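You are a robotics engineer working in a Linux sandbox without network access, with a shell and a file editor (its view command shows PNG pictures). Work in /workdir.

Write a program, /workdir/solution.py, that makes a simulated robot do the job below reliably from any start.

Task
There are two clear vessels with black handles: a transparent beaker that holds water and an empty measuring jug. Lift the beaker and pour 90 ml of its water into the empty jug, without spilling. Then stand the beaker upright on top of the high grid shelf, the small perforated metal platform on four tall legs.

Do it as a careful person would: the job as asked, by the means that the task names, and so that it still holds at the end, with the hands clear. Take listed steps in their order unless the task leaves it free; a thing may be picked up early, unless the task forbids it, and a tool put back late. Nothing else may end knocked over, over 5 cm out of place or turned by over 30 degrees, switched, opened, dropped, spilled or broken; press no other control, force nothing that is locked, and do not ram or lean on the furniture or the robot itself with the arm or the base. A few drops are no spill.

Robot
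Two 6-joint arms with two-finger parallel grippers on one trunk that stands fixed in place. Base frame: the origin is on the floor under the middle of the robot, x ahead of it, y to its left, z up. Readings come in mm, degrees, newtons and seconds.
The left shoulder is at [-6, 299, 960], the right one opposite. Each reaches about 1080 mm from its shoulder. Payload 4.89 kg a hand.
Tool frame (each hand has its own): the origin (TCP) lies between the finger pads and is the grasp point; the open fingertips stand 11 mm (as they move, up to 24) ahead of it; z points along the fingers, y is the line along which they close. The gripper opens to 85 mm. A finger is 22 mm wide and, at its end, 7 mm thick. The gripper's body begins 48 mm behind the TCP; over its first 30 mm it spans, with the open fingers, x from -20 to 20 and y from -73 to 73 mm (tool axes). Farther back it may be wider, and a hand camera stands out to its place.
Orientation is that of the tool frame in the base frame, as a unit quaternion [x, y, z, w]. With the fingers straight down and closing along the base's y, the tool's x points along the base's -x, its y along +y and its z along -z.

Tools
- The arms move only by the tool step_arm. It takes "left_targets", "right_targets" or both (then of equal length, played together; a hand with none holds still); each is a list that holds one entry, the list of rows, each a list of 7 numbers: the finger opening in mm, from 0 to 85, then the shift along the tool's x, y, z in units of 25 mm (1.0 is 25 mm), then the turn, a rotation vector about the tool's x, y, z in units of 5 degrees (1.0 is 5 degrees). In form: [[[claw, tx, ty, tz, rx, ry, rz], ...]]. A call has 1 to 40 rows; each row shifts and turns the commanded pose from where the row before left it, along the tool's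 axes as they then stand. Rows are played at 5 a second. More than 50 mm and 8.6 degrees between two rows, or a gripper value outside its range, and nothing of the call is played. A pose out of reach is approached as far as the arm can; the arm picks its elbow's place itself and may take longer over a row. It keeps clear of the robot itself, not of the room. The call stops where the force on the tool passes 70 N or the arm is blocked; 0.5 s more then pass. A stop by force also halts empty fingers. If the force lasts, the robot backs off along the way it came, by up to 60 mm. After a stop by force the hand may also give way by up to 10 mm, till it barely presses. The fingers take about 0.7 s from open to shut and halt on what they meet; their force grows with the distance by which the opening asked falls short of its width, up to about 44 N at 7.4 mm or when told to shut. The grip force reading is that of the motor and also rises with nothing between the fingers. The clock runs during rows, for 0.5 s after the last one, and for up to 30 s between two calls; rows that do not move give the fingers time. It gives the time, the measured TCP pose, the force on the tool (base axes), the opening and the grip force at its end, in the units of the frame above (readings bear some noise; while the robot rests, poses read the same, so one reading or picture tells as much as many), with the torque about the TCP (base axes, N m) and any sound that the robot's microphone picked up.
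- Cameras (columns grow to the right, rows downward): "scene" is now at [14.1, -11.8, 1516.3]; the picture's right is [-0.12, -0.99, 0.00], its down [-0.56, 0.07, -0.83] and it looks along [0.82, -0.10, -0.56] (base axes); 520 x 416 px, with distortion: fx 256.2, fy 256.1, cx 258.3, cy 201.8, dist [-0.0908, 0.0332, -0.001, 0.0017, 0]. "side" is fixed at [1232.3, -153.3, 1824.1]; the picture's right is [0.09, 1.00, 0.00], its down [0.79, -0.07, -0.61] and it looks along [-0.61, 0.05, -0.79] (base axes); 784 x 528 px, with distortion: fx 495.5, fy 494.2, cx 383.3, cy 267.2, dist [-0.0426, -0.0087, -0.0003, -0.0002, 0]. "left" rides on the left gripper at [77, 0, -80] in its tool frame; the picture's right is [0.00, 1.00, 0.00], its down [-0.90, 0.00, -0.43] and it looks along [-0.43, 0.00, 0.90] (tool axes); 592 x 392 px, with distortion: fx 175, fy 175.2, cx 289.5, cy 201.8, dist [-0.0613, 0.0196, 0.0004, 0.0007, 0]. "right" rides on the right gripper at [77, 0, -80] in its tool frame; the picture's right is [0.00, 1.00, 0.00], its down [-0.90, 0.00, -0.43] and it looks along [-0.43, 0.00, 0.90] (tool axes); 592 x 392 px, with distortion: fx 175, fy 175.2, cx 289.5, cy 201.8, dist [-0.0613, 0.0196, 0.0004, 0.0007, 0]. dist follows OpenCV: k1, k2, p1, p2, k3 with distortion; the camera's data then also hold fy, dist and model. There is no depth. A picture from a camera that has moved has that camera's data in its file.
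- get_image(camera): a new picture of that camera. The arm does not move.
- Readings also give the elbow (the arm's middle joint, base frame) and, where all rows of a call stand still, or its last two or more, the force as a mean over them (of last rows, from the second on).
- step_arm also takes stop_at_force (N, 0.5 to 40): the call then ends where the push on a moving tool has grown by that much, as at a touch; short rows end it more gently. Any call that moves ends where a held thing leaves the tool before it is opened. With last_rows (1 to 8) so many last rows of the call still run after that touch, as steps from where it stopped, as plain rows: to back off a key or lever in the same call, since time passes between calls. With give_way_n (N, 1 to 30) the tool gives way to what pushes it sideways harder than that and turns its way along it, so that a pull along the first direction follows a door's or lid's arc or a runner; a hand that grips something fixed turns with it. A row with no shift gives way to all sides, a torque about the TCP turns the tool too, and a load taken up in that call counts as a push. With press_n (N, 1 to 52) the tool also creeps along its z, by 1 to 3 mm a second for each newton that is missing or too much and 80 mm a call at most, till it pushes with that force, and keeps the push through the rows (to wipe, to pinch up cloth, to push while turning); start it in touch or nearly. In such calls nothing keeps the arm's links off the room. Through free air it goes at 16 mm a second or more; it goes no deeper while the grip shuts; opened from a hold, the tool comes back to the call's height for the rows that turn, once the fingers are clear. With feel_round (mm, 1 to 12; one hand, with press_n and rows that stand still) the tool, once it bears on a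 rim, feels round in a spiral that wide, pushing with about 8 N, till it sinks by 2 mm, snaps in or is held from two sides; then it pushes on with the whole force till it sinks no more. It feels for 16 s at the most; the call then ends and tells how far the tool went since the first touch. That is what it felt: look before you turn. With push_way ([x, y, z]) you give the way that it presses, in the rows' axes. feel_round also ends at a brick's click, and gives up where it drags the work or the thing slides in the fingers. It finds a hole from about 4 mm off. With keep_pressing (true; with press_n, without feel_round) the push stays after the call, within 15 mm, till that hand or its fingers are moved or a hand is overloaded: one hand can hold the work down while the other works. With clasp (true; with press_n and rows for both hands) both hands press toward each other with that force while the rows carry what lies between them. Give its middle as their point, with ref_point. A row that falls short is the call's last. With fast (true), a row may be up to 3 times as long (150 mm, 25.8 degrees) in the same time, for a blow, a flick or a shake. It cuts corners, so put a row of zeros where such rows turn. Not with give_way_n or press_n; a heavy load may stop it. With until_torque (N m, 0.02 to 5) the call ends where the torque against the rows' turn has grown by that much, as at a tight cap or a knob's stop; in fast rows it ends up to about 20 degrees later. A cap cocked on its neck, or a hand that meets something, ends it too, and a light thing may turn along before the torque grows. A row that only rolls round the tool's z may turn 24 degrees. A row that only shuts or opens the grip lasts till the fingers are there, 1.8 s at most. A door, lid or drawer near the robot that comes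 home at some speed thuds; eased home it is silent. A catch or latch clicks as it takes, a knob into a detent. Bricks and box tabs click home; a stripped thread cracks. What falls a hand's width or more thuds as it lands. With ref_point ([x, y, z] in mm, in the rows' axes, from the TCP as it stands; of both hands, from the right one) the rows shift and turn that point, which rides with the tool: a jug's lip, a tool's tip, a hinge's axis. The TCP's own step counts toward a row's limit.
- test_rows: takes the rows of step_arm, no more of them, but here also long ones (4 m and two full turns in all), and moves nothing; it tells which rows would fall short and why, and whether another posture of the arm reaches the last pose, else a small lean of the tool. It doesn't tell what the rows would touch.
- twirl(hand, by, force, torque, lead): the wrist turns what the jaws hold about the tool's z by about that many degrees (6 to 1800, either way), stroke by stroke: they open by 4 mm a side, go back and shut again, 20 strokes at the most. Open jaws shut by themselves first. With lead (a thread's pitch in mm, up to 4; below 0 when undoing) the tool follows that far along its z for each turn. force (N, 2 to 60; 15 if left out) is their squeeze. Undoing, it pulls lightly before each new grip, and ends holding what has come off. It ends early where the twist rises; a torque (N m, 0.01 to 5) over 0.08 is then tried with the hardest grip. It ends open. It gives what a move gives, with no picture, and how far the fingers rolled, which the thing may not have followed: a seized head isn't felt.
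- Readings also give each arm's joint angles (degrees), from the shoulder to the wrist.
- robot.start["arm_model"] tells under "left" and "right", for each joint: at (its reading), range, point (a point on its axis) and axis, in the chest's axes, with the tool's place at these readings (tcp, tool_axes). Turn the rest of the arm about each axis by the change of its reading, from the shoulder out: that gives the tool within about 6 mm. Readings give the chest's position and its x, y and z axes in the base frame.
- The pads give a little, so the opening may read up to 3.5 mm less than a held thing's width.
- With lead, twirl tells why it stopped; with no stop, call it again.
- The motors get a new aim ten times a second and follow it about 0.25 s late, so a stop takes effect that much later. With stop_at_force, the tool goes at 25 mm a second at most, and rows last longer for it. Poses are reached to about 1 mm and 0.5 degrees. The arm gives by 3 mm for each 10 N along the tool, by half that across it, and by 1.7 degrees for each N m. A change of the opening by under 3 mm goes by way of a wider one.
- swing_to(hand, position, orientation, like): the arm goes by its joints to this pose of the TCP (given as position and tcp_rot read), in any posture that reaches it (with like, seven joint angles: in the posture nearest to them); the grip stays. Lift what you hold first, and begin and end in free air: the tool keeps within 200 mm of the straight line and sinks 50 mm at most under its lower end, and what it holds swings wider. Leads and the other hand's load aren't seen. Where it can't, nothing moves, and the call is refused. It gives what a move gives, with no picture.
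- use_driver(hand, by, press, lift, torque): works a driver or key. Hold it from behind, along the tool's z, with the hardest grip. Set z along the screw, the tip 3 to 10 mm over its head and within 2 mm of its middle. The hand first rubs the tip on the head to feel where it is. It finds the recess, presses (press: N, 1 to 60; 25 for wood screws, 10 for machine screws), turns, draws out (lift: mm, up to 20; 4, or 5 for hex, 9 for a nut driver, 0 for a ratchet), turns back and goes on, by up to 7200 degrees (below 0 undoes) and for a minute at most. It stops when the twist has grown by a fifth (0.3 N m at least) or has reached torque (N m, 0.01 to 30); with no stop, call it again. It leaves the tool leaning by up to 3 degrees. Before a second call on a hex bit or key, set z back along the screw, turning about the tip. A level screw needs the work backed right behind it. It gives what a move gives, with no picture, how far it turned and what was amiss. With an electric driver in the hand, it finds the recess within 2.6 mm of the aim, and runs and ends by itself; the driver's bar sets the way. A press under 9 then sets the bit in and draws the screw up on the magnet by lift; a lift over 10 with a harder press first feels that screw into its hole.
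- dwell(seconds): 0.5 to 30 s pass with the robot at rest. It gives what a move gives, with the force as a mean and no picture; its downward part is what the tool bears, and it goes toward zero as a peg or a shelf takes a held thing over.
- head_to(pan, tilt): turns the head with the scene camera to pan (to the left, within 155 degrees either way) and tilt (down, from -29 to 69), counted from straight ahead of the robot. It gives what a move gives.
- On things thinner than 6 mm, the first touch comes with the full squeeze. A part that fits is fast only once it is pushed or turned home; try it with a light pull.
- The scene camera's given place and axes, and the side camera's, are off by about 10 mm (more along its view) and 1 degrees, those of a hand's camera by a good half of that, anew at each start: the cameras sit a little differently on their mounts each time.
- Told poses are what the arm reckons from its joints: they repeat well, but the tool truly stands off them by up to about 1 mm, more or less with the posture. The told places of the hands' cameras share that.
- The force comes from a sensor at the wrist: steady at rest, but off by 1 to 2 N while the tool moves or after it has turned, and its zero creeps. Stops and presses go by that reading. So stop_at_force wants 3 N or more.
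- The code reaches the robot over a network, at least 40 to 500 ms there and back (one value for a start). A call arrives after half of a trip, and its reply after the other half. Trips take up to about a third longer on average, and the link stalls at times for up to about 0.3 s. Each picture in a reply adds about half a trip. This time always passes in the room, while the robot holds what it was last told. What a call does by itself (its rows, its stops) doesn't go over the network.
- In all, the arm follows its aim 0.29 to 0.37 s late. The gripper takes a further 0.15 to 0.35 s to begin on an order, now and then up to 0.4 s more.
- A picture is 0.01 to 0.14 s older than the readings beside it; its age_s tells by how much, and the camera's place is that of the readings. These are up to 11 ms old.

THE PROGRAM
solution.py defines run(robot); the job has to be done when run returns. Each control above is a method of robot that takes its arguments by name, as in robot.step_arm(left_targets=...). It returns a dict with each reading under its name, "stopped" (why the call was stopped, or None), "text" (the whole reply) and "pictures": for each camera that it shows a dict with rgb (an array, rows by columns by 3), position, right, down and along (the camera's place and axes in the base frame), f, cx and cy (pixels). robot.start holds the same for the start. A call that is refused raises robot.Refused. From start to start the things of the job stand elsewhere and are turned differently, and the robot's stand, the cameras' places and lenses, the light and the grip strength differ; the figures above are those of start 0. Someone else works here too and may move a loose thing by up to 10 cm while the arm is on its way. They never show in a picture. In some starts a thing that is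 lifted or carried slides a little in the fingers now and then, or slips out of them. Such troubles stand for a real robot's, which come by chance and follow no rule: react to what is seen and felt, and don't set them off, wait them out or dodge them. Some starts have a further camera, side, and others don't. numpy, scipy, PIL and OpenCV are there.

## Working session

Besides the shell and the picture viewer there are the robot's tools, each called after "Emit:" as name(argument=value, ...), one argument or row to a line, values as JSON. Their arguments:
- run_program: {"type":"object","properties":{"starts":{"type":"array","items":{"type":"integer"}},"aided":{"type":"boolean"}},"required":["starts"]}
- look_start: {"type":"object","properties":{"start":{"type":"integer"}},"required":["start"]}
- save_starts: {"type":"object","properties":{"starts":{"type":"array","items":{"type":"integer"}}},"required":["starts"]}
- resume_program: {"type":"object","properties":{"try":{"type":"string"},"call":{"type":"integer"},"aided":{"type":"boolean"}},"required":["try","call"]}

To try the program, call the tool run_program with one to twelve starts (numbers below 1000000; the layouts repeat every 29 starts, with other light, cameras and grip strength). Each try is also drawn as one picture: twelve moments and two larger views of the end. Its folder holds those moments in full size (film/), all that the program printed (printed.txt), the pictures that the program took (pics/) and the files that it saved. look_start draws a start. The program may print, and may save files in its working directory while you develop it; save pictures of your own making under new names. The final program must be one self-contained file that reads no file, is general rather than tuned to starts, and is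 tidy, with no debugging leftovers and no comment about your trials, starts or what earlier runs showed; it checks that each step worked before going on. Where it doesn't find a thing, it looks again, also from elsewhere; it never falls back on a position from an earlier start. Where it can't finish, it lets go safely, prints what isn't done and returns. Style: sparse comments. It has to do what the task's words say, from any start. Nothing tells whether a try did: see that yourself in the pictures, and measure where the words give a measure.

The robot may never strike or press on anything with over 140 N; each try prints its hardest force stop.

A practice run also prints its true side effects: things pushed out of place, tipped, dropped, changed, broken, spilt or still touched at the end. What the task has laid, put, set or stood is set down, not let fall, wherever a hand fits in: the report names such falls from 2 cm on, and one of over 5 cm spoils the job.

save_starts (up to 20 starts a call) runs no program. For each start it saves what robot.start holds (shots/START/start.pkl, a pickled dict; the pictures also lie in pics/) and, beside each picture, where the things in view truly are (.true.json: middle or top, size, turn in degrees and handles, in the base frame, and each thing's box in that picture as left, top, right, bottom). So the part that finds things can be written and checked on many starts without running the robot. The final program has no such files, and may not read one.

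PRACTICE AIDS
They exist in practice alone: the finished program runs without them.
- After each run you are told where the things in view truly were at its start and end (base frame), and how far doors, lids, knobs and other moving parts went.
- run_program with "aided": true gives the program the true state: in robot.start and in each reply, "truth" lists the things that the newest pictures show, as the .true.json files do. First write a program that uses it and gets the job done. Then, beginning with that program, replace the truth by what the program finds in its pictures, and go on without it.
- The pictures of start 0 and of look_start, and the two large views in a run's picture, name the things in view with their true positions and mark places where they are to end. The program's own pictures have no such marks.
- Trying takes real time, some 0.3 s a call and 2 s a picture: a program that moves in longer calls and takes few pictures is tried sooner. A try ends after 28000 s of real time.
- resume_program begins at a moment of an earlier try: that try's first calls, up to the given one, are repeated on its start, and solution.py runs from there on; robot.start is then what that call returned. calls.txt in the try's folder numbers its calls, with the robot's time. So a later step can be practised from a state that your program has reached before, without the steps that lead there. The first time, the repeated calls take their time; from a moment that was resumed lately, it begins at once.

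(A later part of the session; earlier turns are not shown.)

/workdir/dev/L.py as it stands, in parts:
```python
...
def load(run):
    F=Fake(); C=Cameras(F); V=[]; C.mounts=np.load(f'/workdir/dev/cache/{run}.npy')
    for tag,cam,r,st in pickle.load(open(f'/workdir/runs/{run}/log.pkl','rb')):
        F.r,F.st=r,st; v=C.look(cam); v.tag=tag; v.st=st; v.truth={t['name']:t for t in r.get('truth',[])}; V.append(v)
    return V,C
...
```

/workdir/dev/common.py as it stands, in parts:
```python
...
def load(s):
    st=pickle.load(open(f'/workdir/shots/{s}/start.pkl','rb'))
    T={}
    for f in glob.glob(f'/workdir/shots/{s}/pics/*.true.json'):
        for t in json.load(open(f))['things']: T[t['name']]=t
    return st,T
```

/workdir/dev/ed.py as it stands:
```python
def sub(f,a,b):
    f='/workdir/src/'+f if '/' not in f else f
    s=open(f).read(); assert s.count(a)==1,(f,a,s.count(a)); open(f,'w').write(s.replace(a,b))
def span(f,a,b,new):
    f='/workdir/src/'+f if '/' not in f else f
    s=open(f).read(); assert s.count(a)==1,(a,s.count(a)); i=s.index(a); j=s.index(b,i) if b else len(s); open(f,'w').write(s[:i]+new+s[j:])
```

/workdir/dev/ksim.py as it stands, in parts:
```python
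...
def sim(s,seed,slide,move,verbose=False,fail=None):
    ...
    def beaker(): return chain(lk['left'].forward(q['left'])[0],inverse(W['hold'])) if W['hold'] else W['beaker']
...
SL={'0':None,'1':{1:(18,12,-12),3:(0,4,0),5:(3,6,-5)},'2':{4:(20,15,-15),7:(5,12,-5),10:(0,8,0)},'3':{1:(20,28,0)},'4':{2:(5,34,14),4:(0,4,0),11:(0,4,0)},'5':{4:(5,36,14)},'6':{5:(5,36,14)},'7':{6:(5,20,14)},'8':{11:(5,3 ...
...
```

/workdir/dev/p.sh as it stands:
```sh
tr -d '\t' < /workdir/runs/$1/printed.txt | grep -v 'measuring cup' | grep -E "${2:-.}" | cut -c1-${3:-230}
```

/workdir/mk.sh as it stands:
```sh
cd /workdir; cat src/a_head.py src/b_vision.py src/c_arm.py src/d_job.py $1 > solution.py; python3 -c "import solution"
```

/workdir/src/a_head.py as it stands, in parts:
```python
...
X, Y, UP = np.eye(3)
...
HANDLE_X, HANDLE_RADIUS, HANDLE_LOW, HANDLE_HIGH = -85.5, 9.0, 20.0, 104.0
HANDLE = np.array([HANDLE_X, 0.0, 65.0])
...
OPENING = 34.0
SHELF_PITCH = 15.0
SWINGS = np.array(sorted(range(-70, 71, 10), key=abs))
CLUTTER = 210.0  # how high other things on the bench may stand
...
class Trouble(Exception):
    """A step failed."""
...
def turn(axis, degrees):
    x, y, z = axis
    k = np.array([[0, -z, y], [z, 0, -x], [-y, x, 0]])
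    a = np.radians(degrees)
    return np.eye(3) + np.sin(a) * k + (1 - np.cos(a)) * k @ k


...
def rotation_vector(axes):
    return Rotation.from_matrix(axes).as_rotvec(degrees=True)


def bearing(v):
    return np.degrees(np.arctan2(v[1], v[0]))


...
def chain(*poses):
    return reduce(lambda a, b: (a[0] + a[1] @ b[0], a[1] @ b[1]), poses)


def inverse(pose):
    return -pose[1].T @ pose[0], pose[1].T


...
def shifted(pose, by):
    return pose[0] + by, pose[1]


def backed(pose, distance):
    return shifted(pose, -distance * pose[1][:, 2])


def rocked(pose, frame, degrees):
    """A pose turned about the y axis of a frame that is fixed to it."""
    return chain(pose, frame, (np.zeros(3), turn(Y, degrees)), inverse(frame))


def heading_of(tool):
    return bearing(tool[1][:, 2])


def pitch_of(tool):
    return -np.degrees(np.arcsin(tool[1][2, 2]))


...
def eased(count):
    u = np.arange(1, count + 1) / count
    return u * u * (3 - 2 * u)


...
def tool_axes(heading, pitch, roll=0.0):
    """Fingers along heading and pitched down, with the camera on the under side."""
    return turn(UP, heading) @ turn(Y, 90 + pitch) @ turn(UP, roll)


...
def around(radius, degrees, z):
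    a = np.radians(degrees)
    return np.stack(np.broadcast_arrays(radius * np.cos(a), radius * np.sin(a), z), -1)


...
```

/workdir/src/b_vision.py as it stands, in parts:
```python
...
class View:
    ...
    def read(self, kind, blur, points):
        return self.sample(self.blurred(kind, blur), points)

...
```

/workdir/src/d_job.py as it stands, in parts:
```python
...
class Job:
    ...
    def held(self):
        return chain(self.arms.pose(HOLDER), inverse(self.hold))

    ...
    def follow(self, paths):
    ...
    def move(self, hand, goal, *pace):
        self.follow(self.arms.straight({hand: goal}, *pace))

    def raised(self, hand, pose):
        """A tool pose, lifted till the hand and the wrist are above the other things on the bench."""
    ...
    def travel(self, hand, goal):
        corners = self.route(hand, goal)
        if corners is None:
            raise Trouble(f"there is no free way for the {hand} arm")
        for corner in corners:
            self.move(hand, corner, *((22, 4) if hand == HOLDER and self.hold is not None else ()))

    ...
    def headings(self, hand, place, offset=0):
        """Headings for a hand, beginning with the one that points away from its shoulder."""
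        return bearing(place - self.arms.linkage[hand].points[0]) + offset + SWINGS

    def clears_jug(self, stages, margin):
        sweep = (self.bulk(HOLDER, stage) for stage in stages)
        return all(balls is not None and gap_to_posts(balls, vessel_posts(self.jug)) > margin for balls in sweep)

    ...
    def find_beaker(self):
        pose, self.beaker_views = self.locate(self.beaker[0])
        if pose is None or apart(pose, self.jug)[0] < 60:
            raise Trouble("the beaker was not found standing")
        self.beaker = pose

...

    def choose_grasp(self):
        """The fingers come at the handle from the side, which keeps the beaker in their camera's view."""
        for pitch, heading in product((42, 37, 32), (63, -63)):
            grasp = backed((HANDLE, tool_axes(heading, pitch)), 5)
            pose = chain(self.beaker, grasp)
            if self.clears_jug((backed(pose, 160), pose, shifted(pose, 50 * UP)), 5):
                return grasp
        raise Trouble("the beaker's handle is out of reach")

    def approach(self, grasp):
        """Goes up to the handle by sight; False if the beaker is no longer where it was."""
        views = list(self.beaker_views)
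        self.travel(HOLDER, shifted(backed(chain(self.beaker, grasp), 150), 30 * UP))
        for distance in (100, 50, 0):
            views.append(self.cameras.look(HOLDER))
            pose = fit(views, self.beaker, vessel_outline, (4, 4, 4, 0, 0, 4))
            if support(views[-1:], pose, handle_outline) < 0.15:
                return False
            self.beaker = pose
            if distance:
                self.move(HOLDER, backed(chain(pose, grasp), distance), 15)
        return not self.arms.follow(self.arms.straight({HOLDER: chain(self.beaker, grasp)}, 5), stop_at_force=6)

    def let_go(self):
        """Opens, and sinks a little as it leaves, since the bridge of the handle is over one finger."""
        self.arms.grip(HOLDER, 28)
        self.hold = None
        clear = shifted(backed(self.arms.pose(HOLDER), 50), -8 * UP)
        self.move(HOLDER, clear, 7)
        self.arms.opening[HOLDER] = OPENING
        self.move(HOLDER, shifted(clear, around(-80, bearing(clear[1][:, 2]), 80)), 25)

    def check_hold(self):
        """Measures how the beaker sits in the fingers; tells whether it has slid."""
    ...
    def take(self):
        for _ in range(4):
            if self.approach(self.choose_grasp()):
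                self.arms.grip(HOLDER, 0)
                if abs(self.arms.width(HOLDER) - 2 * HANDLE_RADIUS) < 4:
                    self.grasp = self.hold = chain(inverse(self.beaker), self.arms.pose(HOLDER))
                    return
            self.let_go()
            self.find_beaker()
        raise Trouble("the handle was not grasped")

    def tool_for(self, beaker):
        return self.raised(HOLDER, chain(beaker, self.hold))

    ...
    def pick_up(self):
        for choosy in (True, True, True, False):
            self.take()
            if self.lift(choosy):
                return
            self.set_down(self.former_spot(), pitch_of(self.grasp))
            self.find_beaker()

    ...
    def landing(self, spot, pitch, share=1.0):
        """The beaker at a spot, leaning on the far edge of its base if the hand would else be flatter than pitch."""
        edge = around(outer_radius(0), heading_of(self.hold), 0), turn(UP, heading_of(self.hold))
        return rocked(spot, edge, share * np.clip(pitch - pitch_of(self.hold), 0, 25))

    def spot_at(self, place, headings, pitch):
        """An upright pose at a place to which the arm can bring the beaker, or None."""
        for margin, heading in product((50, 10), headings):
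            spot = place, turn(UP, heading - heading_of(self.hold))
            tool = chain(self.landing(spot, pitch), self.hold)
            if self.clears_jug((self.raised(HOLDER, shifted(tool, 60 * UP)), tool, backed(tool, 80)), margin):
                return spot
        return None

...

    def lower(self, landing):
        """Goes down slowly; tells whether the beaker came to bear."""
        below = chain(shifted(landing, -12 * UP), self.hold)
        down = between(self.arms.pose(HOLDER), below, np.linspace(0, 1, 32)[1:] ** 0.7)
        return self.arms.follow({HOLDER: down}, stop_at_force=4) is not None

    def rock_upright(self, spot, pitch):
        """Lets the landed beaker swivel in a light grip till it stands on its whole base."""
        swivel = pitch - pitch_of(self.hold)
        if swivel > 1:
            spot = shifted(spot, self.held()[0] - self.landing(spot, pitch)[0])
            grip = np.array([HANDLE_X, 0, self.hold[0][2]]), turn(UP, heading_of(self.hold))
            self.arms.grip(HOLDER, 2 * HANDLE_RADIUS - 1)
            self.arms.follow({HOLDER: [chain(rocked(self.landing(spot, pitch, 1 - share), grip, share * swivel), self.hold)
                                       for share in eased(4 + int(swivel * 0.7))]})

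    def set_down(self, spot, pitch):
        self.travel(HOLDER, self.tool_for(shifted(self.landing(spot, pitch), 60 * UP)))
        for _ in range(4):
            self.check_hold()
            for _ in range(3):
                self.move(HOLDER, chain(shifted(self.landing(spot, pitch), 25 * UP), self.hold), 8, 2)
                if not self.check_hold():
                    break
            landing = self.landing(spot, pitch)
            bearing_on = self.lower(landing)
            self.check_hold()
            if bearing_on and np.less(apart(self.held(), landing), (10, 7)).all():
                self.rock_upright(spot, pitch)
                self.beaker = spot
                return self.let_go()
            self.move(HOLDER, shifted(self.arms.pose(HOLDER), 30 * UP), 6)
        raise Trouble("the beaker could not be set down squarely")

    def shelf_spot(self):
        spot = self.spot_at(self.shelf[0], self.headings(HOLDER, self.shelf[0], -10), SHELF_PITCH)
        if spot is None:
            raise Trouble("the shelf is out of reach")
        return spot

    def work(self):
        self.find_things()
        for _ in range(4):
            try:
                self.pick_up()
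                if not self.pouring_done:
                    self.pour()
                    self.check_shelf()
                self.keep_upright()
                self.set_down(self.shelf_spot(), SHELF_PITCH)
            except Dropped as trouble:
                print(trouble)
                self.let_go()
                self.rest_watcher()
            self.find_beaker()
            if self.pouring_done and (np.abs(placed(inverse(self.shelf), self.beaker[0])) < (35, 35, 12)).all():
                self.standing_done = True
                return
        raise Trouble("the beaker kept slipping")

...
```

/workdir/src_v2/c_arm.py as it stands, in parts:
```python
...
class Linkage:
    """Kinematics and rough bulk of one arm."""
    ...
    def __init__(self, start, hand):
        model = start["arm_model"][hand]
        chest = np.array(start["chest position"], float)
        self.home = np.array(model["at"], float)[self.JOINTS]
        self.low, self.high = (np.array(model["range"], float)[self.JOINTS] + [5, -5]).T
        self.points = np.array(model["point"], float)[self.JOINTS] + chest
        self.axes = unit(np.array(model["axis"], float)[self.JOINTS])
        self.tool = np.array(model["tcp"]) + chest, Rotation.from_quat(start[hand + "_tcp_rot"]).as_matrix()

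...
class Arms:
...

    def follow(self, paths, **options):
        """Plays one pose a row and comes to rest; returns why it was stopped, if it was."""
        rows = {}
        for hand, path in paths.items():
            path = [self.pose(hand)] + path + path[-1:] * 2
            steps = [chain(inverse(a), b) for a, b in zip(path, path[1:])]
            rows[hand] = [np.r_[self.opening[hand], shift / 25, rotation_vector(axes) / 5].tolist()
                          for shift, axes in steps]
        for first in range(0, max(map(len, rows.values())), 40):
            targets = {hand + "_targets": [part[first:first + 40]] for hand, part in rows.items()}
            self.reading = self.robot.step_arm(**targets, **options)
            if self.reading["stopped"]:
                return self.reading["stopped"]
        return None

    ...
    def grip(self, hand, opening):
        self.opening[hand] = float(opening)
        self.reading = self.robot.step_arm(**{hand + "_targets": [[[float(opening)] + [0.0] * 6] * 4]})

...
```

View /workdir/start0/pics/000_side.png

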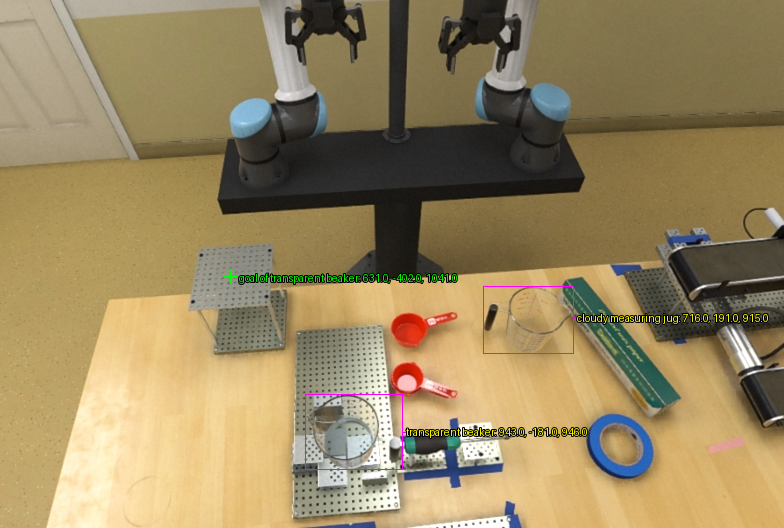

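```bash
cd /workdir/dev && cat > e.py <<'EOF'
from ed import *
sub('a_head.py','SHELF_PITCH = 15.0\n','SHELF_PITCH, BENCH_PITCH = 15.0, 30.0  # the flattest that the hand may be there, for its camera to stay clear\n')
span('d_job.py','    def choose_grasp(self):','    def approach(','''    def grasp_for(self, beaker):
        """The fingers come at the handle from the side, which keeps the beaker in their camera's view."""
        for heading, pitch in product((63, -63), (42, 37, 32)):
            grasp = backed((HANDLE, tool_axes(heading, pitch)), 5)
            pose = chain(beaker, grasp)
            if self.clears_jug((backed(pose, 160), pose, shifted(pose, 50 * UP)), 5):
                return grasp
        return None

''')
sub('d_job.py','''            if self.approach(self.choose_grasp()):
''','''            grasp = self.grasp_for(self.beaker)
            if grasp is None:
                raise Trouble("the beaker's handle is out of reach")
            if self.approach(grasp):
''')
sub('d_job.py','self.set_down(self.former_spot(), pitch_of(self.grasp))','self.set_down(self.former_spot(), BENCH_PITCH)')
span('d_job.py','    def spot_at(self, place, headings, pitch):','    def lower(','''    def hovering_tool(self, spot, pitch):
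        return self.raised(HOLDER, shifted(backed(chain(self.landing(spot, pitch), self.hold), 70), 55 * UP))

    def spots_at(self, place, pitch):
        """Upright poses at a place to which the arm can bring the beaker, the roomiest first."""
        for margin, heading in product((45, 10), self.headings(HOLDER, place, -5)):
            spot = place, turn(UP, heading - heading_of(self.hold))
            tool = chain(self.landing(spot, pitch), self.hold)
            if self.clears_jug((self.hovering_tool(spot, pitch), shifted(tool, 30 * UP), tool, backed(tool, 80)), margin):
                yield spot

    def former_spot(self):
        return next(filter(self.grasp_for, self.spots_at(self.beaker[0], BENCH_PITCH)), None)

    def shelf_spot(self):
        for spot in self.spots_at(self.shelf[0], SHELF_PITCH):
            return spot
        raise Trouble("the shelf is out of reach")

''')
span('d_job.py','''    def shelf_spot(self):
        spot = self.spot_at(''','    def work(','')
sub('d_job.py','self.travel(HOLDER, self.tool_for(shifted(self.landing(spot, pitch), 60 * UP)))','self.travel(HOLDER, self.hovering_tool(spot, pitch))')
EOF
python3 e.py; cat > dbg.py <<'EOF'
import ksim, L
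from L import *
o1=Job.set_down; o2=Job.approach
def sd(self,spot,pitch):
    t=chain(self.landing(spot,pitch),self.hold); print('SD',round(heading_of(t)),round(pitch_of(t))); return o1(self,spot,pitch)
def ap(self,g):
    t=chain(self.beaker,g); print('G',round(heading_of(g)),round(heading_of(t)),round(pitch_of(t))); return o2(self,g)
Job.set_down=sd; Job.approach=ap
for s in eval(sys.argv[1]): ksim.sim(s,s,ksim.SL[sys.argv[2]],0)
EOF
(python3 dbg.py 'range(29)' A > k1.txt &  python3 dbg.py 'range(29)' B > k2.txt; wait); cat k1.txt k2.txt | sed -E 's/conv [^ ]+ //; s/lip [^ ]+ rate [^ ]+ //' | cut -c1-230
```

```text
0 [718. 203.] 312s puts 2 arms 52(look_fr) elbow 10(set_dow) fold 42(set_up) jug 36(take) rate -13(survey) shelf 47(let_go) | G 63 -50 42 SD 10 24 G -63 -90 42 Stopped: the jug was not found again SD -60 42  0 ml. Not done: pourin
1 [655. 300.] 263s puts 2 arms 56(right_b) elbow 30(survey) fold 46(approac) jug 26(right_b) shelf 31(approac) | G 63 -50 42 SD 5 24 G 63 31 42 SD -57 42  92 ml. 
2 [636. 292.] 262s puts 2 arms 55(right_b) elbow 29(look_fr) fold 42(look_fr) jug 24(tilt_to) shelf 47(let_go) | G 63 -50 42 SD -5 24 G 63 21 42 SD -57 42  92 ml. 
3 [750. 274.] 261s puts 2 arms 54(right_b) elbow 29(lift) fold 52(approac) jug 24(tilt_to) shelf 47(let_go) | G 63 -50 42 SD -8 24 G 63 18 42 SD -59 42  92 ml. 
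4 [716. 280.] 260s puts 2 arms 54(right_b) elbow 30(survey) fold 51(set_up) jug 24(tilt_to) shelf 47(let_go) | G 63 -50 42 SD -5 24 G 63 21 42 SD -57 42  92 ml. 
5 [696. 177.] 255s puts 2 arms 26(tilt_to) elbow 10(set_dow) fold 41(set_up) jug 24(tilt_to) shelf 47(let_go) | G 63 -50 42 SD 10 24 G -63 -90 42 SD -60 42  92 ml. 
6 [771. 221.] 260s puts 2 arms 55(right_b) elbow 24(lift) fold 46(approac) jug 24(tilt_to) shelf 39(approac) | G 63 -50 42 SD 2 24 G 63 28 42 SD -59 42  92 ml. 
7 [703. 327.] 260s puts 2 arms 54(right_b) elbow 30(survey) fold 50(set_up) jug 24(tilt_to) shelf 47(let_go) | G 63 -50 42 SD -15 24 G 63 11 42 SD -57 42  92 ml. 
8 [737. 232.] 261s puts 2 arms 60(tilt_to) elbow 24(lift) fold 46(approac) jug 18(pour_do) shelf 39(approac) | G 63 -50 42 SD 2 24 G 63 28 42 SD -59 42  92 ml. 
9 [745. 232.] 261s puts 2 arms 47(tilt_to) elbow 24(lift) fold 46(approac) jug 24(pour_do) shelf 39(approac) | G 63 -50 42 SD 2 24 G 63 28 42 SD -59 42  92 ml. 
10 [624. 241.] 261s puts 2 arms 55(right_b) elbow 29(lift) fold 47(set_up) jug 24(tilt_to) shelf 47(let_go) | G 63 -50 42 SD -8 24 G 63 18 42 SD -59 42  92 ml. 
11 [682. 146.] 255s puts 2 arms 54(right_b) elbow 12(lift) fold 51(set_up) jug -8(let_go) shelf 47(let_go) | G 63 -50 42 SD -10 24 G 63 16 42 SD -60 42  92 ml. 
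12 [750. 241.] 260s puts 2 arms 54(right_b) elbow 29(lift) fold 52(approac) jug 24(tilt_to) shelf 47(let_go) | G 63 -50 42 SD -8 24 G 63 18 42 SD -59 42  92 ml. 
13 [788. 219.] 261s puts 2 arms 58(tilt_to) elbow 24(lift) fold 46(approac) jug 19(pour_do) shelf 39(approac) | G 63 -50 42 SD 2 24 G 63 28 42 SD -59 42  92 ml. 
14 [740. 260.] 261s puts 2 arms 54(right_b) elbow 29(lift) fold 52(set_up) jug 24(tilt_to) shelf 47(let_go) | G 63 -50 42 SD -8 24 G 63 18 42 SD -59 42  92 ml. 
15 [691. 158.] 253s puts 2 arms 26(tilt_to) elbow 11(set_dow) fold 43(approac) jug 16(pour_do) shelf 43(set_up) | G 63 -50 42 SD 10 24 G -63 -90 42 SD -60 42  92 ml. 
16 [666. 272.] 261s puts 2 arms 61(right_b) elbow 30(survey) fold 46(approac) jug 17(pour_do) shelf 31(approac) | G 63 -50 42 SD 5 24 G 63 31 42 SD -57 42  92 ml. 
17 [604. 161.] 252s puts 2 arms 60(right_b) elbow 12(lift) fold 47(set_up) jug 5(let_go) shelf 47(let_go) | G 63 -50 42 SD -40 24 G 63 -14 42 SD -60 42  92 ml. 
18 [698. 164.] 254s puts 2 arms 27(tilt_to) elbow 11(set_dow) fold 41(set_up) jug 25(tilt_to) shelf 47(let_go) | G 63 -50 42 SD 10 24 G -63 -90 42 SD -60 42  92 ml. 
19 [763. 231.] 261s puts 2 arms 59(tilt_to) elbow 24(lift) fold 46(approac) jug 19(pour_do) shelf 39(approac) | G 63 -50 42 SD 2 24 G 63 28 42 SD -59 42  92 ml. 
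20 [748. 264.] 261s puts 2 arms 54(right_b) elbow 29(lift) fold 52(approac) jug 24(tilt_to) shelf 47(let_go) | G 63 -50 42 SD -8 24 G 63 18 42 SD -59 42  92 ml. 
21 [719. 222.] 261s puts 2 arms 60(right_b) elbow 24(lift) fold 46(approac) jug 18(pour_do) shelf 39(approac) | G 63 -50 42 SD 2 24 G 63 28 42 SD -59 42  92 ml. 
22 [773. 235.] 260s puts 2 arms 54(right_b) elbow 29(lift) fold 52(approac) jug 24(tilt_to) shelf 47(let_go) | G 63 -50 42 SD -8 24 G 63 18 42 SD -59 42  92 ml. 
23 [764. 182.] 254s puts 2 arms 22(tilt_to) elbow 10(set_dow) fold 42(set_up) jug 24(tilt_to) shelf 47(let_go) | G 63 -50 42 SD 10 24 G -63 -90 42 SD -60 42  92 ml. 
24 [789. 269.] 261s puts 2 arms 58(tilt_to) elbow 30(survey) fold 46(approac) jug 19(pour_do) shelf 31(approac) | G 63 -50 42 SD 5 24 G 63 31 42 SD -57 42  92 ml. 
25 [758. 223.] 260s puts 2 arms 54(right_b) elbow 24(lift) fold 46(approac) jug 24(tilt_to) shelf 39(approac) | G 63 -50 42 SD 2 24 G 63 28 42 SD -59 42  92 ml. 
26 [685. 222.] 260s puts 2 arms 54(right_b) elbow 24(lift) fold 46(approac) jug 24(tilt_to) shelf 39(approac) | G 63 -50 42 SD 2 24 G 63 28 42 SD -59 42  92 ml. 
27 [724. 278.] 259s puts 2 arms 54(right_b) elbow 29(lift) fold 51(set_up) jug 24(tilt_to) shelf 47(let_go) | G 63 -50 42 SD -18 24 G 63 8 42 SD -59 42  92 ml. 
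28 [592. 236.] 263s puts 2 arms 54(right_b) elbow 10(set_up) fold 42(set_up) jug 24(tilt_to) shelf 39(approac) | G 63 -50 42 SD 2 24 G 63 28 42 SD -59 42  92 ml. 
0 [718. 203.] 262s puts 2 arms 54(tilt_to) elbow 11(lift) fold 48(let_go) jug 27(right_b) shelf 47(let_go) | G 63 -50 42 SD 10 30 G 63 16 42 SD -60 42  92 ml. 
1 [655. 300.] 264s puts 2 arms 56(right_b) elbow 30(survey) fold 47(set_up) jug 26(right_b) shelf 47(let_go) | G 63 -50 42 SD 5 30 G 63 11 42 SD -57 42  92 ml. 
2 [636. 292.] 263s puts 2 arms 55(right_b) elbow 29(look_fr) fold 42(look_fr) jug 24(tilt_to) shelf 47(let_go) | G 63 -50 42 SD -5 30 G 63 1 42 SD -57 42  92 ml. 
3 [750. 274.] 262s puts 2 arms 54(right_b) elbow 29(lift) fold 52(set_up) jug 24(tilt_to) shelf 47(let_go) | G 63 -50 42 SD -8 30 G 63 -2 42 SD -59 42  92 ml. 
4 [716. 280.] 263s puts 2 arms 54(right_b) elbow 30(survey) fold 51(set_up) jug 24(tilt_to) shelf 47(let_go) | G 63 -50 42 SD 5 30 G 63 11 42 SD -57 42  92 ml. 
5 [696. 177.] 261s puts 2 arms 38(tilt_to) elbow 11(lift) fold 48(let_go) jug 26(pour_do) shelf 47(let_go) | G 63 -50 42 SD 10 30 G 63 16 42 SD -60 42  92 ml. 
6 [771. 221.] 261s puts 2 arms 55(right_b) elbow 29(lift) fold 47(look_fr) jug 24(tilt_to) shelf 47(let_go) | G 63 -50 42 SD 2 30 G 63 8 42 SD -59 42  92 ml. 
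7 [703. 327.] 262s puts 2 arms 54(right_b) elbow 30(survey) fold 50(set_up) jug 23(let_go) shelf 47(let_go) | G 63 -50 42 SD -15 30 G 63 -9 42 SD -57 42  92 ml. 
8 [737. 232.] 262s puts 2 arms 60(tilt_to) elbow 29(lift) fold 52(set_up) jug 18(pour_do) shelf 47(let_go) | G 63 -50 42 SD 2 30 G 63 8 42 SD -59 42  92 ml. 
9 [745. 232.] 263s puts 2 arms 47(tilt_to) elbow 29(lift) fold 52(set_up) jug 24(pour_do) shelf 47(let_go) | G 63 -50 42 SD 2 30 G 63 8 42 SD -59 42  92 ml. 
10 [624. 241.] 262s puts 2 arms 55(right_b) elbow 29(lift) fold 47(set_up) jug 24(tilt_to) shelf 47(let_go) | G 63 -50 42 SD -8 30 G 63 -2 42 SD -59 42  92 ml. 
11 [682. 146.] 259s puts 2 arms 54(right_b) elbow 12(lift) fold 48(let_go) jug 24(tilt_to) shelf 47(let_go) | G 63 -50 42 SD 10 30 G 63 16 42 SD -60 42  92 ml. 
12 [750. 241.] 263s puts 2 arms 54(right_b) elbow 29(lift) fold 52(set_up) jug 24(tilt_to) shelf 47(let_go) | G 63 -50 42 SD 2 30 G 63 8 42 SD -59 42  92 ml. 
13 [788. 219.] 262s puts 2 arms 58(tilt_to) elbow 29(lift) fold 54(set_up) jug 19(pour_do) shelf 47(let_go) | G 63 -50 42 SD 2 30 G 63 8 42 SD -59 42  92 ml. 
14 [740. 260.] 262s puts 2 arms 54(right_b) elbow 29(lift) fold 52(set_up) jug 24(tilt_to) shelf 47(let_go) | G 63 -50 42 SD -8 30 G 63 -2 42 SD -59 42  92 ml. 
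15 [691. 158.] 260s puts 2 arms 54(right_b) elbow 12(lift) fold 48(let_go) jug 24(tilt_to) shelf 47(let_go) | G 63 -50 42 SD 10 30 G 63 16 42 SD -60 42  92 ml. 
16 [666. 272.] 263s puts 2 arms 61(right_b) elbow 30(survey) fold 48(set_up) jug 17(pour_do) shelf 47(let_go) | G 63 -50 42 SD 5 30 G 63 11 42 SD -57 42  92 ml. 
17 [604. 161.] 254s puts 2 arms 60(right_b) elbow 12(lift) fold 47(set_up) jug 17(pour_do) shelf 47(let_go) | G 63 -50 42 SD -40 30 G 63 -34 42 SD -60 42  92 ml. 
18 [698. 164.] 260s puts 2 arms 54(right_b) elbow 12(lift) fold 48(let_go) jug 24(tilt_to) shelf 47(let_go) | G 63 -50 42 SD 10 30 G 63 16 42 SD -60 42  92 ml. 
19 [763. 231.] 263s puts 2 arms 59(tilt_to) elbow 29(lift) fold 53(set_up) jug 19(pour_do) shelf 47(let_go) | G 63 -50 42 SD 2 30 G 63 8 42 SD -59 42  92 ml. 
20 [748. 264.] 262s puts 2 arms 54(right_b) elbow 29(lift) fold 52(set_up) jug 24(tilt_to) shelf 47(let_go) | G 63 -50 42 SD -8 30 G 63 -2 42 SD -59 42  92 ml. 
21 [719. 222.] 264s puts 2 arms 60(right_b) elbow 29(lift) fold 48(let_go) jug 18(pour_do) shelf 47(let_go) | G 63 -50 42 SD 12 30 G 63 18 42 SD -59 42  92 ml. 
22 [773. 235.] 263s puts 2 arms 54(right_b) elbow 29(lift) fold 54(set_up) jug 24(tilt_to) shelf 47(let_go) | G 63 -50 42 SD 2 30 G 63 8 42 SD -59 42  92 ml. 
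23 [764. 182.] 259s puts 2 arms 54(right_b) elbow 12(lift) fold 54(set_up) jug 24(tilt_to) shelf 47(let_go) | G 63 -50 42 SD 0 30 G 63 6 42 SD -60 42  92 ml. 
24 [789. 269.] 263s puts 2 arms 58(tilt_to) elbow 30(survey) fold 54(set_up) jug 19(pour_do) shelf 47(let_go) | G 63 -50 42 SD 5 30 G 63 11 42 SD -57 42  92 ml. 
25 [758. 223.] 261s puts 2 arms 54(right_b) elbow 29(lift) fold 53(set_up) jug 24(tilt_to) shelf 47(let_go) | G 63 -50 42 SD 2 30 G 63 8 42 SD -59 42  92 ml. 
26 [685. 222.] 262s puts 2 arms 54(right_b) elbow 29(lift) fold 50(set_up) jug 24(tilt_to) shelf 47(let_go) | G 63 -50 42 SD 2 30 G 63 8 42 SD -59 42  92 ml. 
27 [724. 278.] 263s puts 2 arms 54(right_b) elbow 29(lift) fold 51(set_up) jug 24(tilt_to) shelf 47(let_go) | G 63 -50 42 SD -8 30 G 63 -2 42 SD -59 42  92 ml. 
28 [592. 236.] 260s puts 2 arms 54(right_b) elbow 10(set_up) fold 42(set_up) jug 24(tilt_to) shelf 47(let_go) | G 63 -50 42 SD -8 30 G 63 -2 42 SD -59 42  92 ml. 
```

```bash
cd /workdir/dev && cat > e.py <<'EOF'
from ed import *
sub('d_job.py','''    def grasp_for(self, beaker):''','''    def grasp_for(self, beaker, sides=(1, -1)):''')
sub('d_job.py','''        for heading, pitch in product((63, -63), (42, 37, 32)):
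            grasp = backed((HANDLE, tool_axes(heading, pitch)), 5)''','''        for side, pitch in product(sides, (42, 37, 32)):
            grasp = backed((HANDLE, tool_axes(63 * side, pitch)), 5)''')
sub('d_job.py','''        return next(filter(self.grasp_for, self.spots_at(self.beaker[0], BENCH_PITCH)), None)''','''        return next((spot for spot in self.spots_at(self.beaker[0], BENCH_PITCH) if self.grasp_for(spot, [1])), None)''')
sub('d_job.py','''        self.move(HOLDER, shifted(clear, around(-80, bearing(clear[1][:, 2]), 80)), 25)''','''        self.move(HOLDER, self.raised(HOLDER, shifted(clear, around(-80, heading_of(clear), 80))), 25)''')
EOF
python3 e.py; python3 dbg.py '(0,5,11,15,17,18,23)' A | sed -E 's/conv [^ ]+ //; s/lip [^ ]+ rate [^ ]+ //' | cut -c1-230; cd ..; sed -n 38,60p runs/012_start4/calls.txt | cut -c1-150; sh dev/p.sh 012_start4 'find_held|approach\[' 260 | head -12
```

```text
0 [718. 203.] 258s puts 2 arms 54(tilt_to) elbow 11(lift) fold 52(set_up) jug 3(let_go) shelf 47(let_go) | G 63 -50 42 SD -10 24 G 63 16 42 SD -60 42  92 ml. 
5 [696. 177.] 257s puts 2 arms 38(tilt_to) elbow 11(lift) fold 51(set_up) jug 13(let_go) shelf 47(let_go) | G 63 -50 42 SD -10 24 G 63 16 42 SD -60 42  92 ml. 
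11 [682. 146.] 256s puts 2 arms 54(right_b) elbow 12(lift) fold 51(set_up) jug -8(let_go) shelf 47(let_go) | G 63 -50 42 SD -10 24 G 63 16 42 SD -60 42  92 ml. 
15 [691. 158.] 256s puts 2 arms 54(right_b) elbow 12(lift) fold 51(set_up) jug 0(let_go) shelf 47(let_go) | G 63 -50 42 SD -10 24 G 63 16 42 SD -60 42  92 ml. 
17 [604. 161.] 253s puts 2 arms 60(right_b) elbow 12(lift) fold 47(set_up) jug 9(let_go) shelf 47(let_go) | G 63 -50 42 SD -40 24 G 63 -14 42 SD -60 42  92 ml. 
18 [698. 164.] 256s puts 2 arms 54(right_b) elbow 12(lift) fold 51(set_up) jug 4(let_go) shelf 47(let_go) | G 63 -50 42 SD -10 24 G 63 16 42 SD -60 42  92 ml. 
23 [764. 182.] 257s puts 2 arms 54(right_b) elbow 12(lift) fold 52(approac) jug 24(tilt_to) shelf 47(let_go) | G 63 -50 42 SD -10 24 G 63 16 42 SD -60 42  92 ml. 
38 76.0 s step_arm
39 76.1 s get_image
40 79.2 s step_arm
41 79.3 s get_image
42 84.1 s step_arm
43 86.1 s step_arm
44 89.7 s step_arm
45 89.8 s get_image
46 95.6 s step_arm
47 95.7 s get_image
48 104.8 s step_arm
49 104.9 s get_image
50 116.8 s step_arm
51 116.9 s get_image
52 120.8 s step_arm
53 123.5 s step_arm
54 123.7 s get_image
55 133.0 s step_arm
56 133.1 s get_image
57 135.2 s step_arm
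58 135.3 s get_image
59 138.0 s step_arm
60 138.1 s get_image
84s #23 approach[, <[-87.2  -3.3  68.3] yaw -117.0 lean 132.0>] -> True
90s #24 find_held[] -> <[935.  -89.5 950.2] yaw -114.0 lean 0.6> ERR [-0.  -0.1 -0.7] yaw -113.0 tilt 0 red 0.28 tcp [-5.  -0.6 68.7] psi 63 pitch 41.3 moved [0.26, 0.32] w 17.6
96s #25 find_held[] -> <[910.2 -34.4 953.2] yaw -96.9 lean 43.0> ERR [ 1.  -1.6 -1.1] yaw -96.0 tilt 43 red 0.21 tcp [-13.6  -0.5  75.7] psi 37 pitch -1.1 moved [60.12, 49.38] w 17.6
105s #26 find_held[] -> <[ 823.3  -18.7 1153.9] yaw -109.2 lean 4.2> ERR [ 1.3 -2.3  1.5] yaw -108.0 tilt 5 red 0.12 tcp [-14.6  -0.9  74.5] psi 32 pitch -5.3 moved [7.79, 6.40] w 17.6
117s #27 find_held[] -> <[ 548.5  352.5 1194.1] yaw -24.4 lean 7.9> ERR [ 6.3 -1.5  1.1] yaw -21.0 tilt 7 red 0.12 tcp [-19.5  -0.4  70.7] psi 33 pitch -13.1 moved [10.54, 7.89] w 17.6
124s #28 find_held[] -> <[ 543.7  325.2 1235.4] yaw -14.8 lean 0.6> ERR [ 5.5 -1.2  1.5] yaw -12.0 tilt 1 red 0.16 tcp [-18.5   0.3  70.8] psi 33 pitch -13.4 moved [1.67, 0.41] w 17.6
```

```bash
cd /workdir/dev && cat > e.py <<'EOF'
from ed import *
sub('d_job.py','''around(-80, heading_of(clear), 80))), 25)''','''around(-45, heading_of(clear), 70))), 25)''')
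span('c_arm.py','    def follow(self, paths, **options):','        for first in range(0','''    def follow(self, paths, **options):
        """Plays one pose a row and comes to rest; returns why it was stopped, if it was."""
        rows = {}
        for hand, path in paths.items():
            path = [self.pose(hand)] + path + path[-1:] * 2
            steps = [chain(inverse(a), b) for a, b in zip(path, path[1:])]
            rows[hand] = [np.r_[self.opening[hand], shift / 25, rotation_vector(axes) / 5].tolist()
                          for shift, axes in steps]
''')
EOF
python3 e.py; python3 dbg.py '(0,5,11,15,17,18,23)' A | sed -E 's/conv [^ ]+ //; s/lip [^ ]+ rate [^ ]+ //' | cut -c1-230;  python3 dbg.py '(0,11,17,1)' B | sed -E 's/conv [^ ]+ //; s/lip [^ ]+ rate [^ ]+ //' | cut -c1-230; python3 dbg.py '(0,11,17,1)' 3 | sed -E 's/conv [^ ]+ //; s/lip [^ ]+ rate [^ ]+ //' | cut -c1-230
cat > mkres.py <<'EOF'
# builds a resume harness: python3 mkres.py RUN PICINDEX
import sys,pickle,base64,numpy as np
run,idx=sys.argv[1],int(sys.argv[2])
log=pickle.load(open(f'/workdir/runs/{run}/log.pkl','rb'))
s=int(run.split('start')[1]); st=pickle.load(open(f'/workdir/shots/{s}/start.pkl','rb'))
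st={k:v for k,v in st.items() if k in('arm_model','chest position','left_tcp_rot','right_tcp_rot')}
first=next(l[3]['job']['hold'] for l in log if l[3]['job']['hold'] is not None)
S=dict(job=log[idx][3]['job'],mounts=log[idx][3]['mounts'],start=st,grasp=first)
def plain(x):
    if isinstance(x,np.ndarray): return f'np.array({x.tolist()})'
    if isinstance(x,dict): return '{'+','.join(f'{k!r}:{plain(v)}' for k,v in x.items())+'}'
    if isinstance(x,tuple): return '('+','.join(map(plain,x))+',)'
    if isinstance(x,np.floating): return repr(float(x))
    return repr(x)
open('/workdir/dev/tail_res.py','w').write(f'''
_S={plain(S)}
_L=Linkage.__init__
Linkage.__init__=lambda s,start,hand:_L(s,_S['start'],hand)
_take=Job.take
def _ft(self):
    self.__dict__.update(_S['job']); self.cameras.mounts=_S['mounts']; self.table=866.; self.grasp=_S['grasp']; self.at_first,self.at_most=150,165
    self.arms.opening[HOLDER]=0.
    self.check_hold(); self.set_down(self.former_spot(), BENCH_PITCH); self.find_beaker()
Job.find_things=_ft
'''+open('/workdir/dev/tail.py').read())
EOF
python3 mkres.py 012_start4 25 && cd .. && sh mk.sh dev/tail_res.py
```

```text
0 [718. 203.] 258s puts 2 arms 54(tilt_to) elbow 11(lift) fold 52(set_up) jug 3(let_go) shelf 47(let_go) | G 63 -50 42 SD -10 24 G 63 16 42 SD -60 42  92 ml. 
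5 [696. 177.] 257s puts 2 arms 38(tilt_to) elbow 11(lift) fold 51(set_up) jug 13(let_go) shelf 47(let_go) | G 63 -50 42 SD -10 24 G 63 16 42 SD -60 42  92 ml. 
11 [682. 146.] 255s puts 2 arms 54(right_b) elbow 12(lift) fold 51(set_up) jug -8(let_go) shelf 47(let_go) | G 63 -50 42 SD -10 24 G 63 16 42 SD -60 42  92 ml. 
15 [691. 158.] 256s puts 2 arms 54(right_b) elbow 12(lift) fold 51(set_up) jug 0(let_go) shelf 47(let_go) | G 63 -50 42 SD -10 24 G 63 16 42 SD -60 42  92 ml. 
17 [604. 161.] 252s puts 2 arms 60(right_b) elbow 12(lift) fold 47(set_up) jug 9(let_go) shelf 47(let_go) | G 63 -50 42 SD -40 24 G 63 -14 42 SD -60 42  92 ml. 
18 [698. 164.] 256s puts 2 arms 54(right_b) elbow 12(lift) fold 51(set_up) jug 4(let_go) shelf 47(let_go) | G 63 -50 42 SD -10 24 G 63 16 42 SD -60 42  92 ml. 
23 [764. 182.] 257s puts 2 arms 54(right_b) elbow 12(lift) fold 52(approac) jug 24(tilt_to) shelf 47(let_go) | G 63 -50 42 SD -10 24 G 63 16 42 SD -60 42  92 ml. 
0 [718. 203.] 262s puts 2 arms 54(tilt_to) elbow 11(lift) fold 49(let_go) jug 27(right_b) shelf 47(let_go) | G 63 -50 42 SD 10 30 G 63 16 42 SD -60 42  92 ml. 
11 [682. 146.] 260s puts 2 arms 54(right_b) elbow 12(lift) fold 49(let_go) jug 24(tilt_to) shelf 47(let_go) | G 63 -50 42 SD 10 30 G 63 16 42 SD -60 42  92 ml. 
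17 [604. 161.] 255s puts 2 arms 60(right_b) elbow 12(lift) fold 47(set_up) jug 17(pour_do) shelf 47(let_go) | G 63 -50 42 SD -40 30 G 63 -34 42 SD -60 42  92 ml. 
1 [655. 300.] 264s puts 2 arms 56(right_b) elbow 30(survey) fold 47(set_up) jug 26(right_b) shelf 47(let_go) | G 63 -50 42 SD 5 30 G 63 11 42 SD -57 42  92 ml. 
0 [718. 203.] 252s puts 2 arms 54(tilt_to) elbow 11(lift) fold 52(set_up) jug 27(right_b) shelf 47(let_go) | G 63 -50 42 SD 0 30 G 63 0 42 SD -60 42  92 ml. 
11 [682. 146.] 251s puts 2 arms 54(right_b) elbow 12(lift) fold 49(let_go) jug 24(tilt_to) shelf 47(let_go) | G 63 -50 42 SD 10 30 G 63 10 42 SD -60 42  92 ml. 
17 [604. 161.] 253s puts 2 arms 60(right_b) elbow 12(lift) fold 47(set_up) jug 17(pour_do) shelf 47(let_go) | G 63 -50 42 SD 10 30 G 63 10 42 SD -60 42  92 ml. 
1 [655. 300.] 256s puts 2 arms 56(right_b) elbow 30(survey) fold 47(set_up) jug 26(right_b) shelf 47(let_go) | G 63 -50 42 SD 5 30 G 63 5 42 SD -57 42  92 ml. 
```

```bash
cd /workdir/dev && cat > e.py <<'EOF'
from ed import *
span('d_job.py','    def hovering_tool(self, spot, pitch):','    def former_spot(','''    def landing_tool(self, spot, pitch, righted=0.0):
        """The tool's pose when a share of that lean has been taken back by a swivel between the pads."""
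        pads = np.array([HANDLE_X, 0, self.hold[0][2]]), turn(UP, heading_of(self.hold))
        swivel = righted * max(0, pitch - pitch_of(self.hold))
        return chain(rocked(self.landing(spot, pitch, 1 - righted), pads, swivel), self.hold)

    def hovering_tool(self, spot, pitch):
        return self.raised(HOLDER, shifted(backed(self.landing_tool(spot, pitch), 70), 55 * UP))

    def spots_at(self, place, pitch):
        """Upright poses at a place to which the arm can bring the beaker, the roomiest first."""
        for margin, heading in product((40, 8), self.headings(HOLDER, place, -5)):
            spot = place, turn(UP, heading - heading_of(self.hold))
            first, last = self.landing_tool(spot, pitch), self.landing_tool(spot, pitch, 1)
            stages = self.hovering_tool(spot, pitch), shifted(first, 25 * UP), first, last, self.leaving_tool(last)
            if self.clears_jug(stages, margin):
                yield spot

''')
span('d_job.py','        swivel = pitch - pitch_of(self.hold)\n        if swivel > 1:','    def set_down(','''        swivel = pitch - pitch_of(self.hold)
        if swivel > 1:
            spot = shifted(spot, self.held()[0] - self.landing(spot, pitch)[0])
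            self.arms.grip(HOLDER, 2 * HANDLE_RADIUS - 1)
            self.arms.follow({HOLDER: [self.landing_tool(spot, pitch, share) for share in eased(4 + int(swivel * 0.7))]})

''')
sub('d_job.py','self.move(HOLDER, chain(shifted(self.landing(spot, pitch), 25 * UP), self.hold), 8, 2)','self.move(HOLDER, shifted(self.landing_tool(spot, pitch), 25 * UP), 8, 2)')
sub('d_job.py','''    def let_go(self):
        """Opens, and sinks a little as it leaves, since the bridge of the handle is over one finger."""
''','''    @staticmethod
    def leaving_tool(tool):
        """The hand sinks a little as it leaves, since the bridge of the handle is over one finger."""
        return shifted(backed(tool, 50), -8 * UP)

    def let_go(self):
''')
sub('d_job.py','clear = shifted(backed(self.arms.pose(HOLDER), 50), -8 * UP)','clear = self.leaving_tool(self.arms.pose(HOLDER))')
EOF
python3 e.py; python3 dbg.py '(0,4,5,11,15,17,18,23)' A | sed -E 's/conv [^ ]+ //; s/lip [^ ]+ rate [^ ]+ //' | cut -c1-230;  python3 dbg.py '(0,11,17,1)' B | sed -E 's/conv [^ ]+ //; s/lip [^ ]+ rate [^ ]+ //' | cut -c1-230; python3 mkres.py 012_start4 25 && cd .. && sh mk.sh dev/tail_res.py
```

```text
0 [718. 203.] 261s puts 1 arms 24(tilt_to) elbow 11(lift) fold 29(set_up) jug 24(tilt_to) shelf 39(rock_up) | G 63 -50 42 SD -60 15  92 ml. 
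4 [716. 280.] 262s puts 2 arms 54(right_b) elbow 30(survey) fold 46(approac) jug 24(tilt_to) shelf 31(approac) | G 63 -50 42 SD 5 24 G 63 31 42 SD -57 42  92 ml. 
5 [696. 177.] 257s puts 2 arms 38(tilt_to) elbow 11(lift) fold 51(set_up) jug 13(let_go) shelf 47(let_go) | G 63 -50 42 SD -10 24 G 63 16 42 SD -60 42  92 ml. 
11 [682. 146.] 201s puts 1 arms 27(tilt_to) elbow 12(lift) fold 51(right_b) jug 24(tilt_to) shelf 39(rock_up) | G 63 -50 42 SD -60 15  92 ml. 
15 [691. 158.] 201s puts 1 arms 27(tilt_to) elbow 12(lift) fold 51(right_b) jug 24(tilt_to) shelf 39(rock_up) | G 63 -50 42 SD -60 15  92 ml. 
17 [604. 161.] 252s puts 2 arms 60(right_b) elbow 12(lift) fold 47(set_up) jug 9(let_go) shelf 47(let_go) | G 63 -50 42 SD -40 24 G 63 -14 42 SD -60 42  92 ml. 
18 [698. 164.] 202s puts 1 arms 26(tilt_to) elbow 12(lift) fold 51(right_b) jug 24(tilt_to) shelf 39(rock_up) | G 63 -50 42 SD -60 15  92 ml. 
23 [764. 182.] 257s puts 2 arms 54(right_b) elbow 12(lift) fold 52(approac) jug 24(tilt_to) shelf 47(let_go) | G 63 -50 42 SD -10 24 G 63 16 42 SD -60 42  92 ml. 
0 [718. 203.] 262s puts 2 arms 54(tilt_to) elbow 11(lift) fold 49(let_go) jug 27(right_b) shelf 47(let_go) | G 63 -50 42 SD 10 30 G 63 16 42 SD -60 42  92 ml. 
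11 [682. 146.] 260s puts 2 arms 54(right_b) elbow 12(lift) fold 49(let_go) jug 24(tilt_to) shelf 47(let_go) | G 63 -50 42 SD 10 30 G 63 16 42 SD -60 42  92 ml. 
17 [604. 161.] 255s puts 2 arms 60(right_b) elbow 12(lift) fold 47(set_up) jug 17(pour_do) shelf 47(let_go) | G 63 -50 42 SD -40 30 G 63 -34 42 SD -60 42  92 ml. 
1 [655. 300.] 264s puts 2 arms 56(right_b) elbow 30(survey) fold 47(set_up) jug 26(right_b) shelf 47(let_go) | G 63 -50 42 SD 5 30 G 63 11 42 SD -57 42  92 ml. 
```

Emit:
resume_program(
  try="012_start4",
  call=47,
  aided=true,
)

```text
start 4: the program ran to its end; ended at 354 s after 102 calls; force stops 0; side effects: spilled 8 ml or g; something was spilt; picture: runs/013_start4/film.png
truly, at the start (base frame, mm): transparent beaker middle [943.0, -81.0, 946.0], turned -113.0 degrees; cloudy measuring jug middle [727.0, 285.0, 915.0], turned -156.0 degrees; high grid shelf top [631.0, -302.0, 1041.0], turned 0.0 degrees
truly, at the end (base frame, mm): transparent beaker middle [636.0, -290.0, 1096.0], turned -119.0 degrees; cloudy measuring jug middle [727.0, 285.0, 915.0], turned -156.0 degrees; high grid shelf top [631.0, -302.0, 1041.0], turned 0.0 degrees
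truly, parts that move: wax paper box lid turns from 0 (shut) to 130 (open) degrees: 18.6 at the start, 18.6 to 18.6 on the way, 18.6 at the end; upright clamp handle slides from 0 (shut) to -43 (open) mm: 0 at the start, 0 to 0 on the way, 0 at the end; upright clamp screw turns from 0 (shut) to 3700 (open) degrees: 7.3 at the start, 7.3 to 7.3 on the way, 7.3 at the end; upright clamp pad slides from -58 (shut) to 42 (open) mm: 0.1 at the start, 0.1 to 0.1 on the way, 0.1 at the end
g holds about 89 ml.
																																																																																																																																																																																																																																																																																																																																																																																																																																																																																																																																																																																																																																																																																																																																																																																																																																																																																																																																																																																																																																																																																																																																																																																																																																																																																																																																																																																																																																																																																																																																																																																																																																																																																																																																																																																																																																																																																																																																																																	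																																																																																																																																																																																																																																																																																																																																																																																																																																																																																																																																																																																	
89.33207495397298 True True
```

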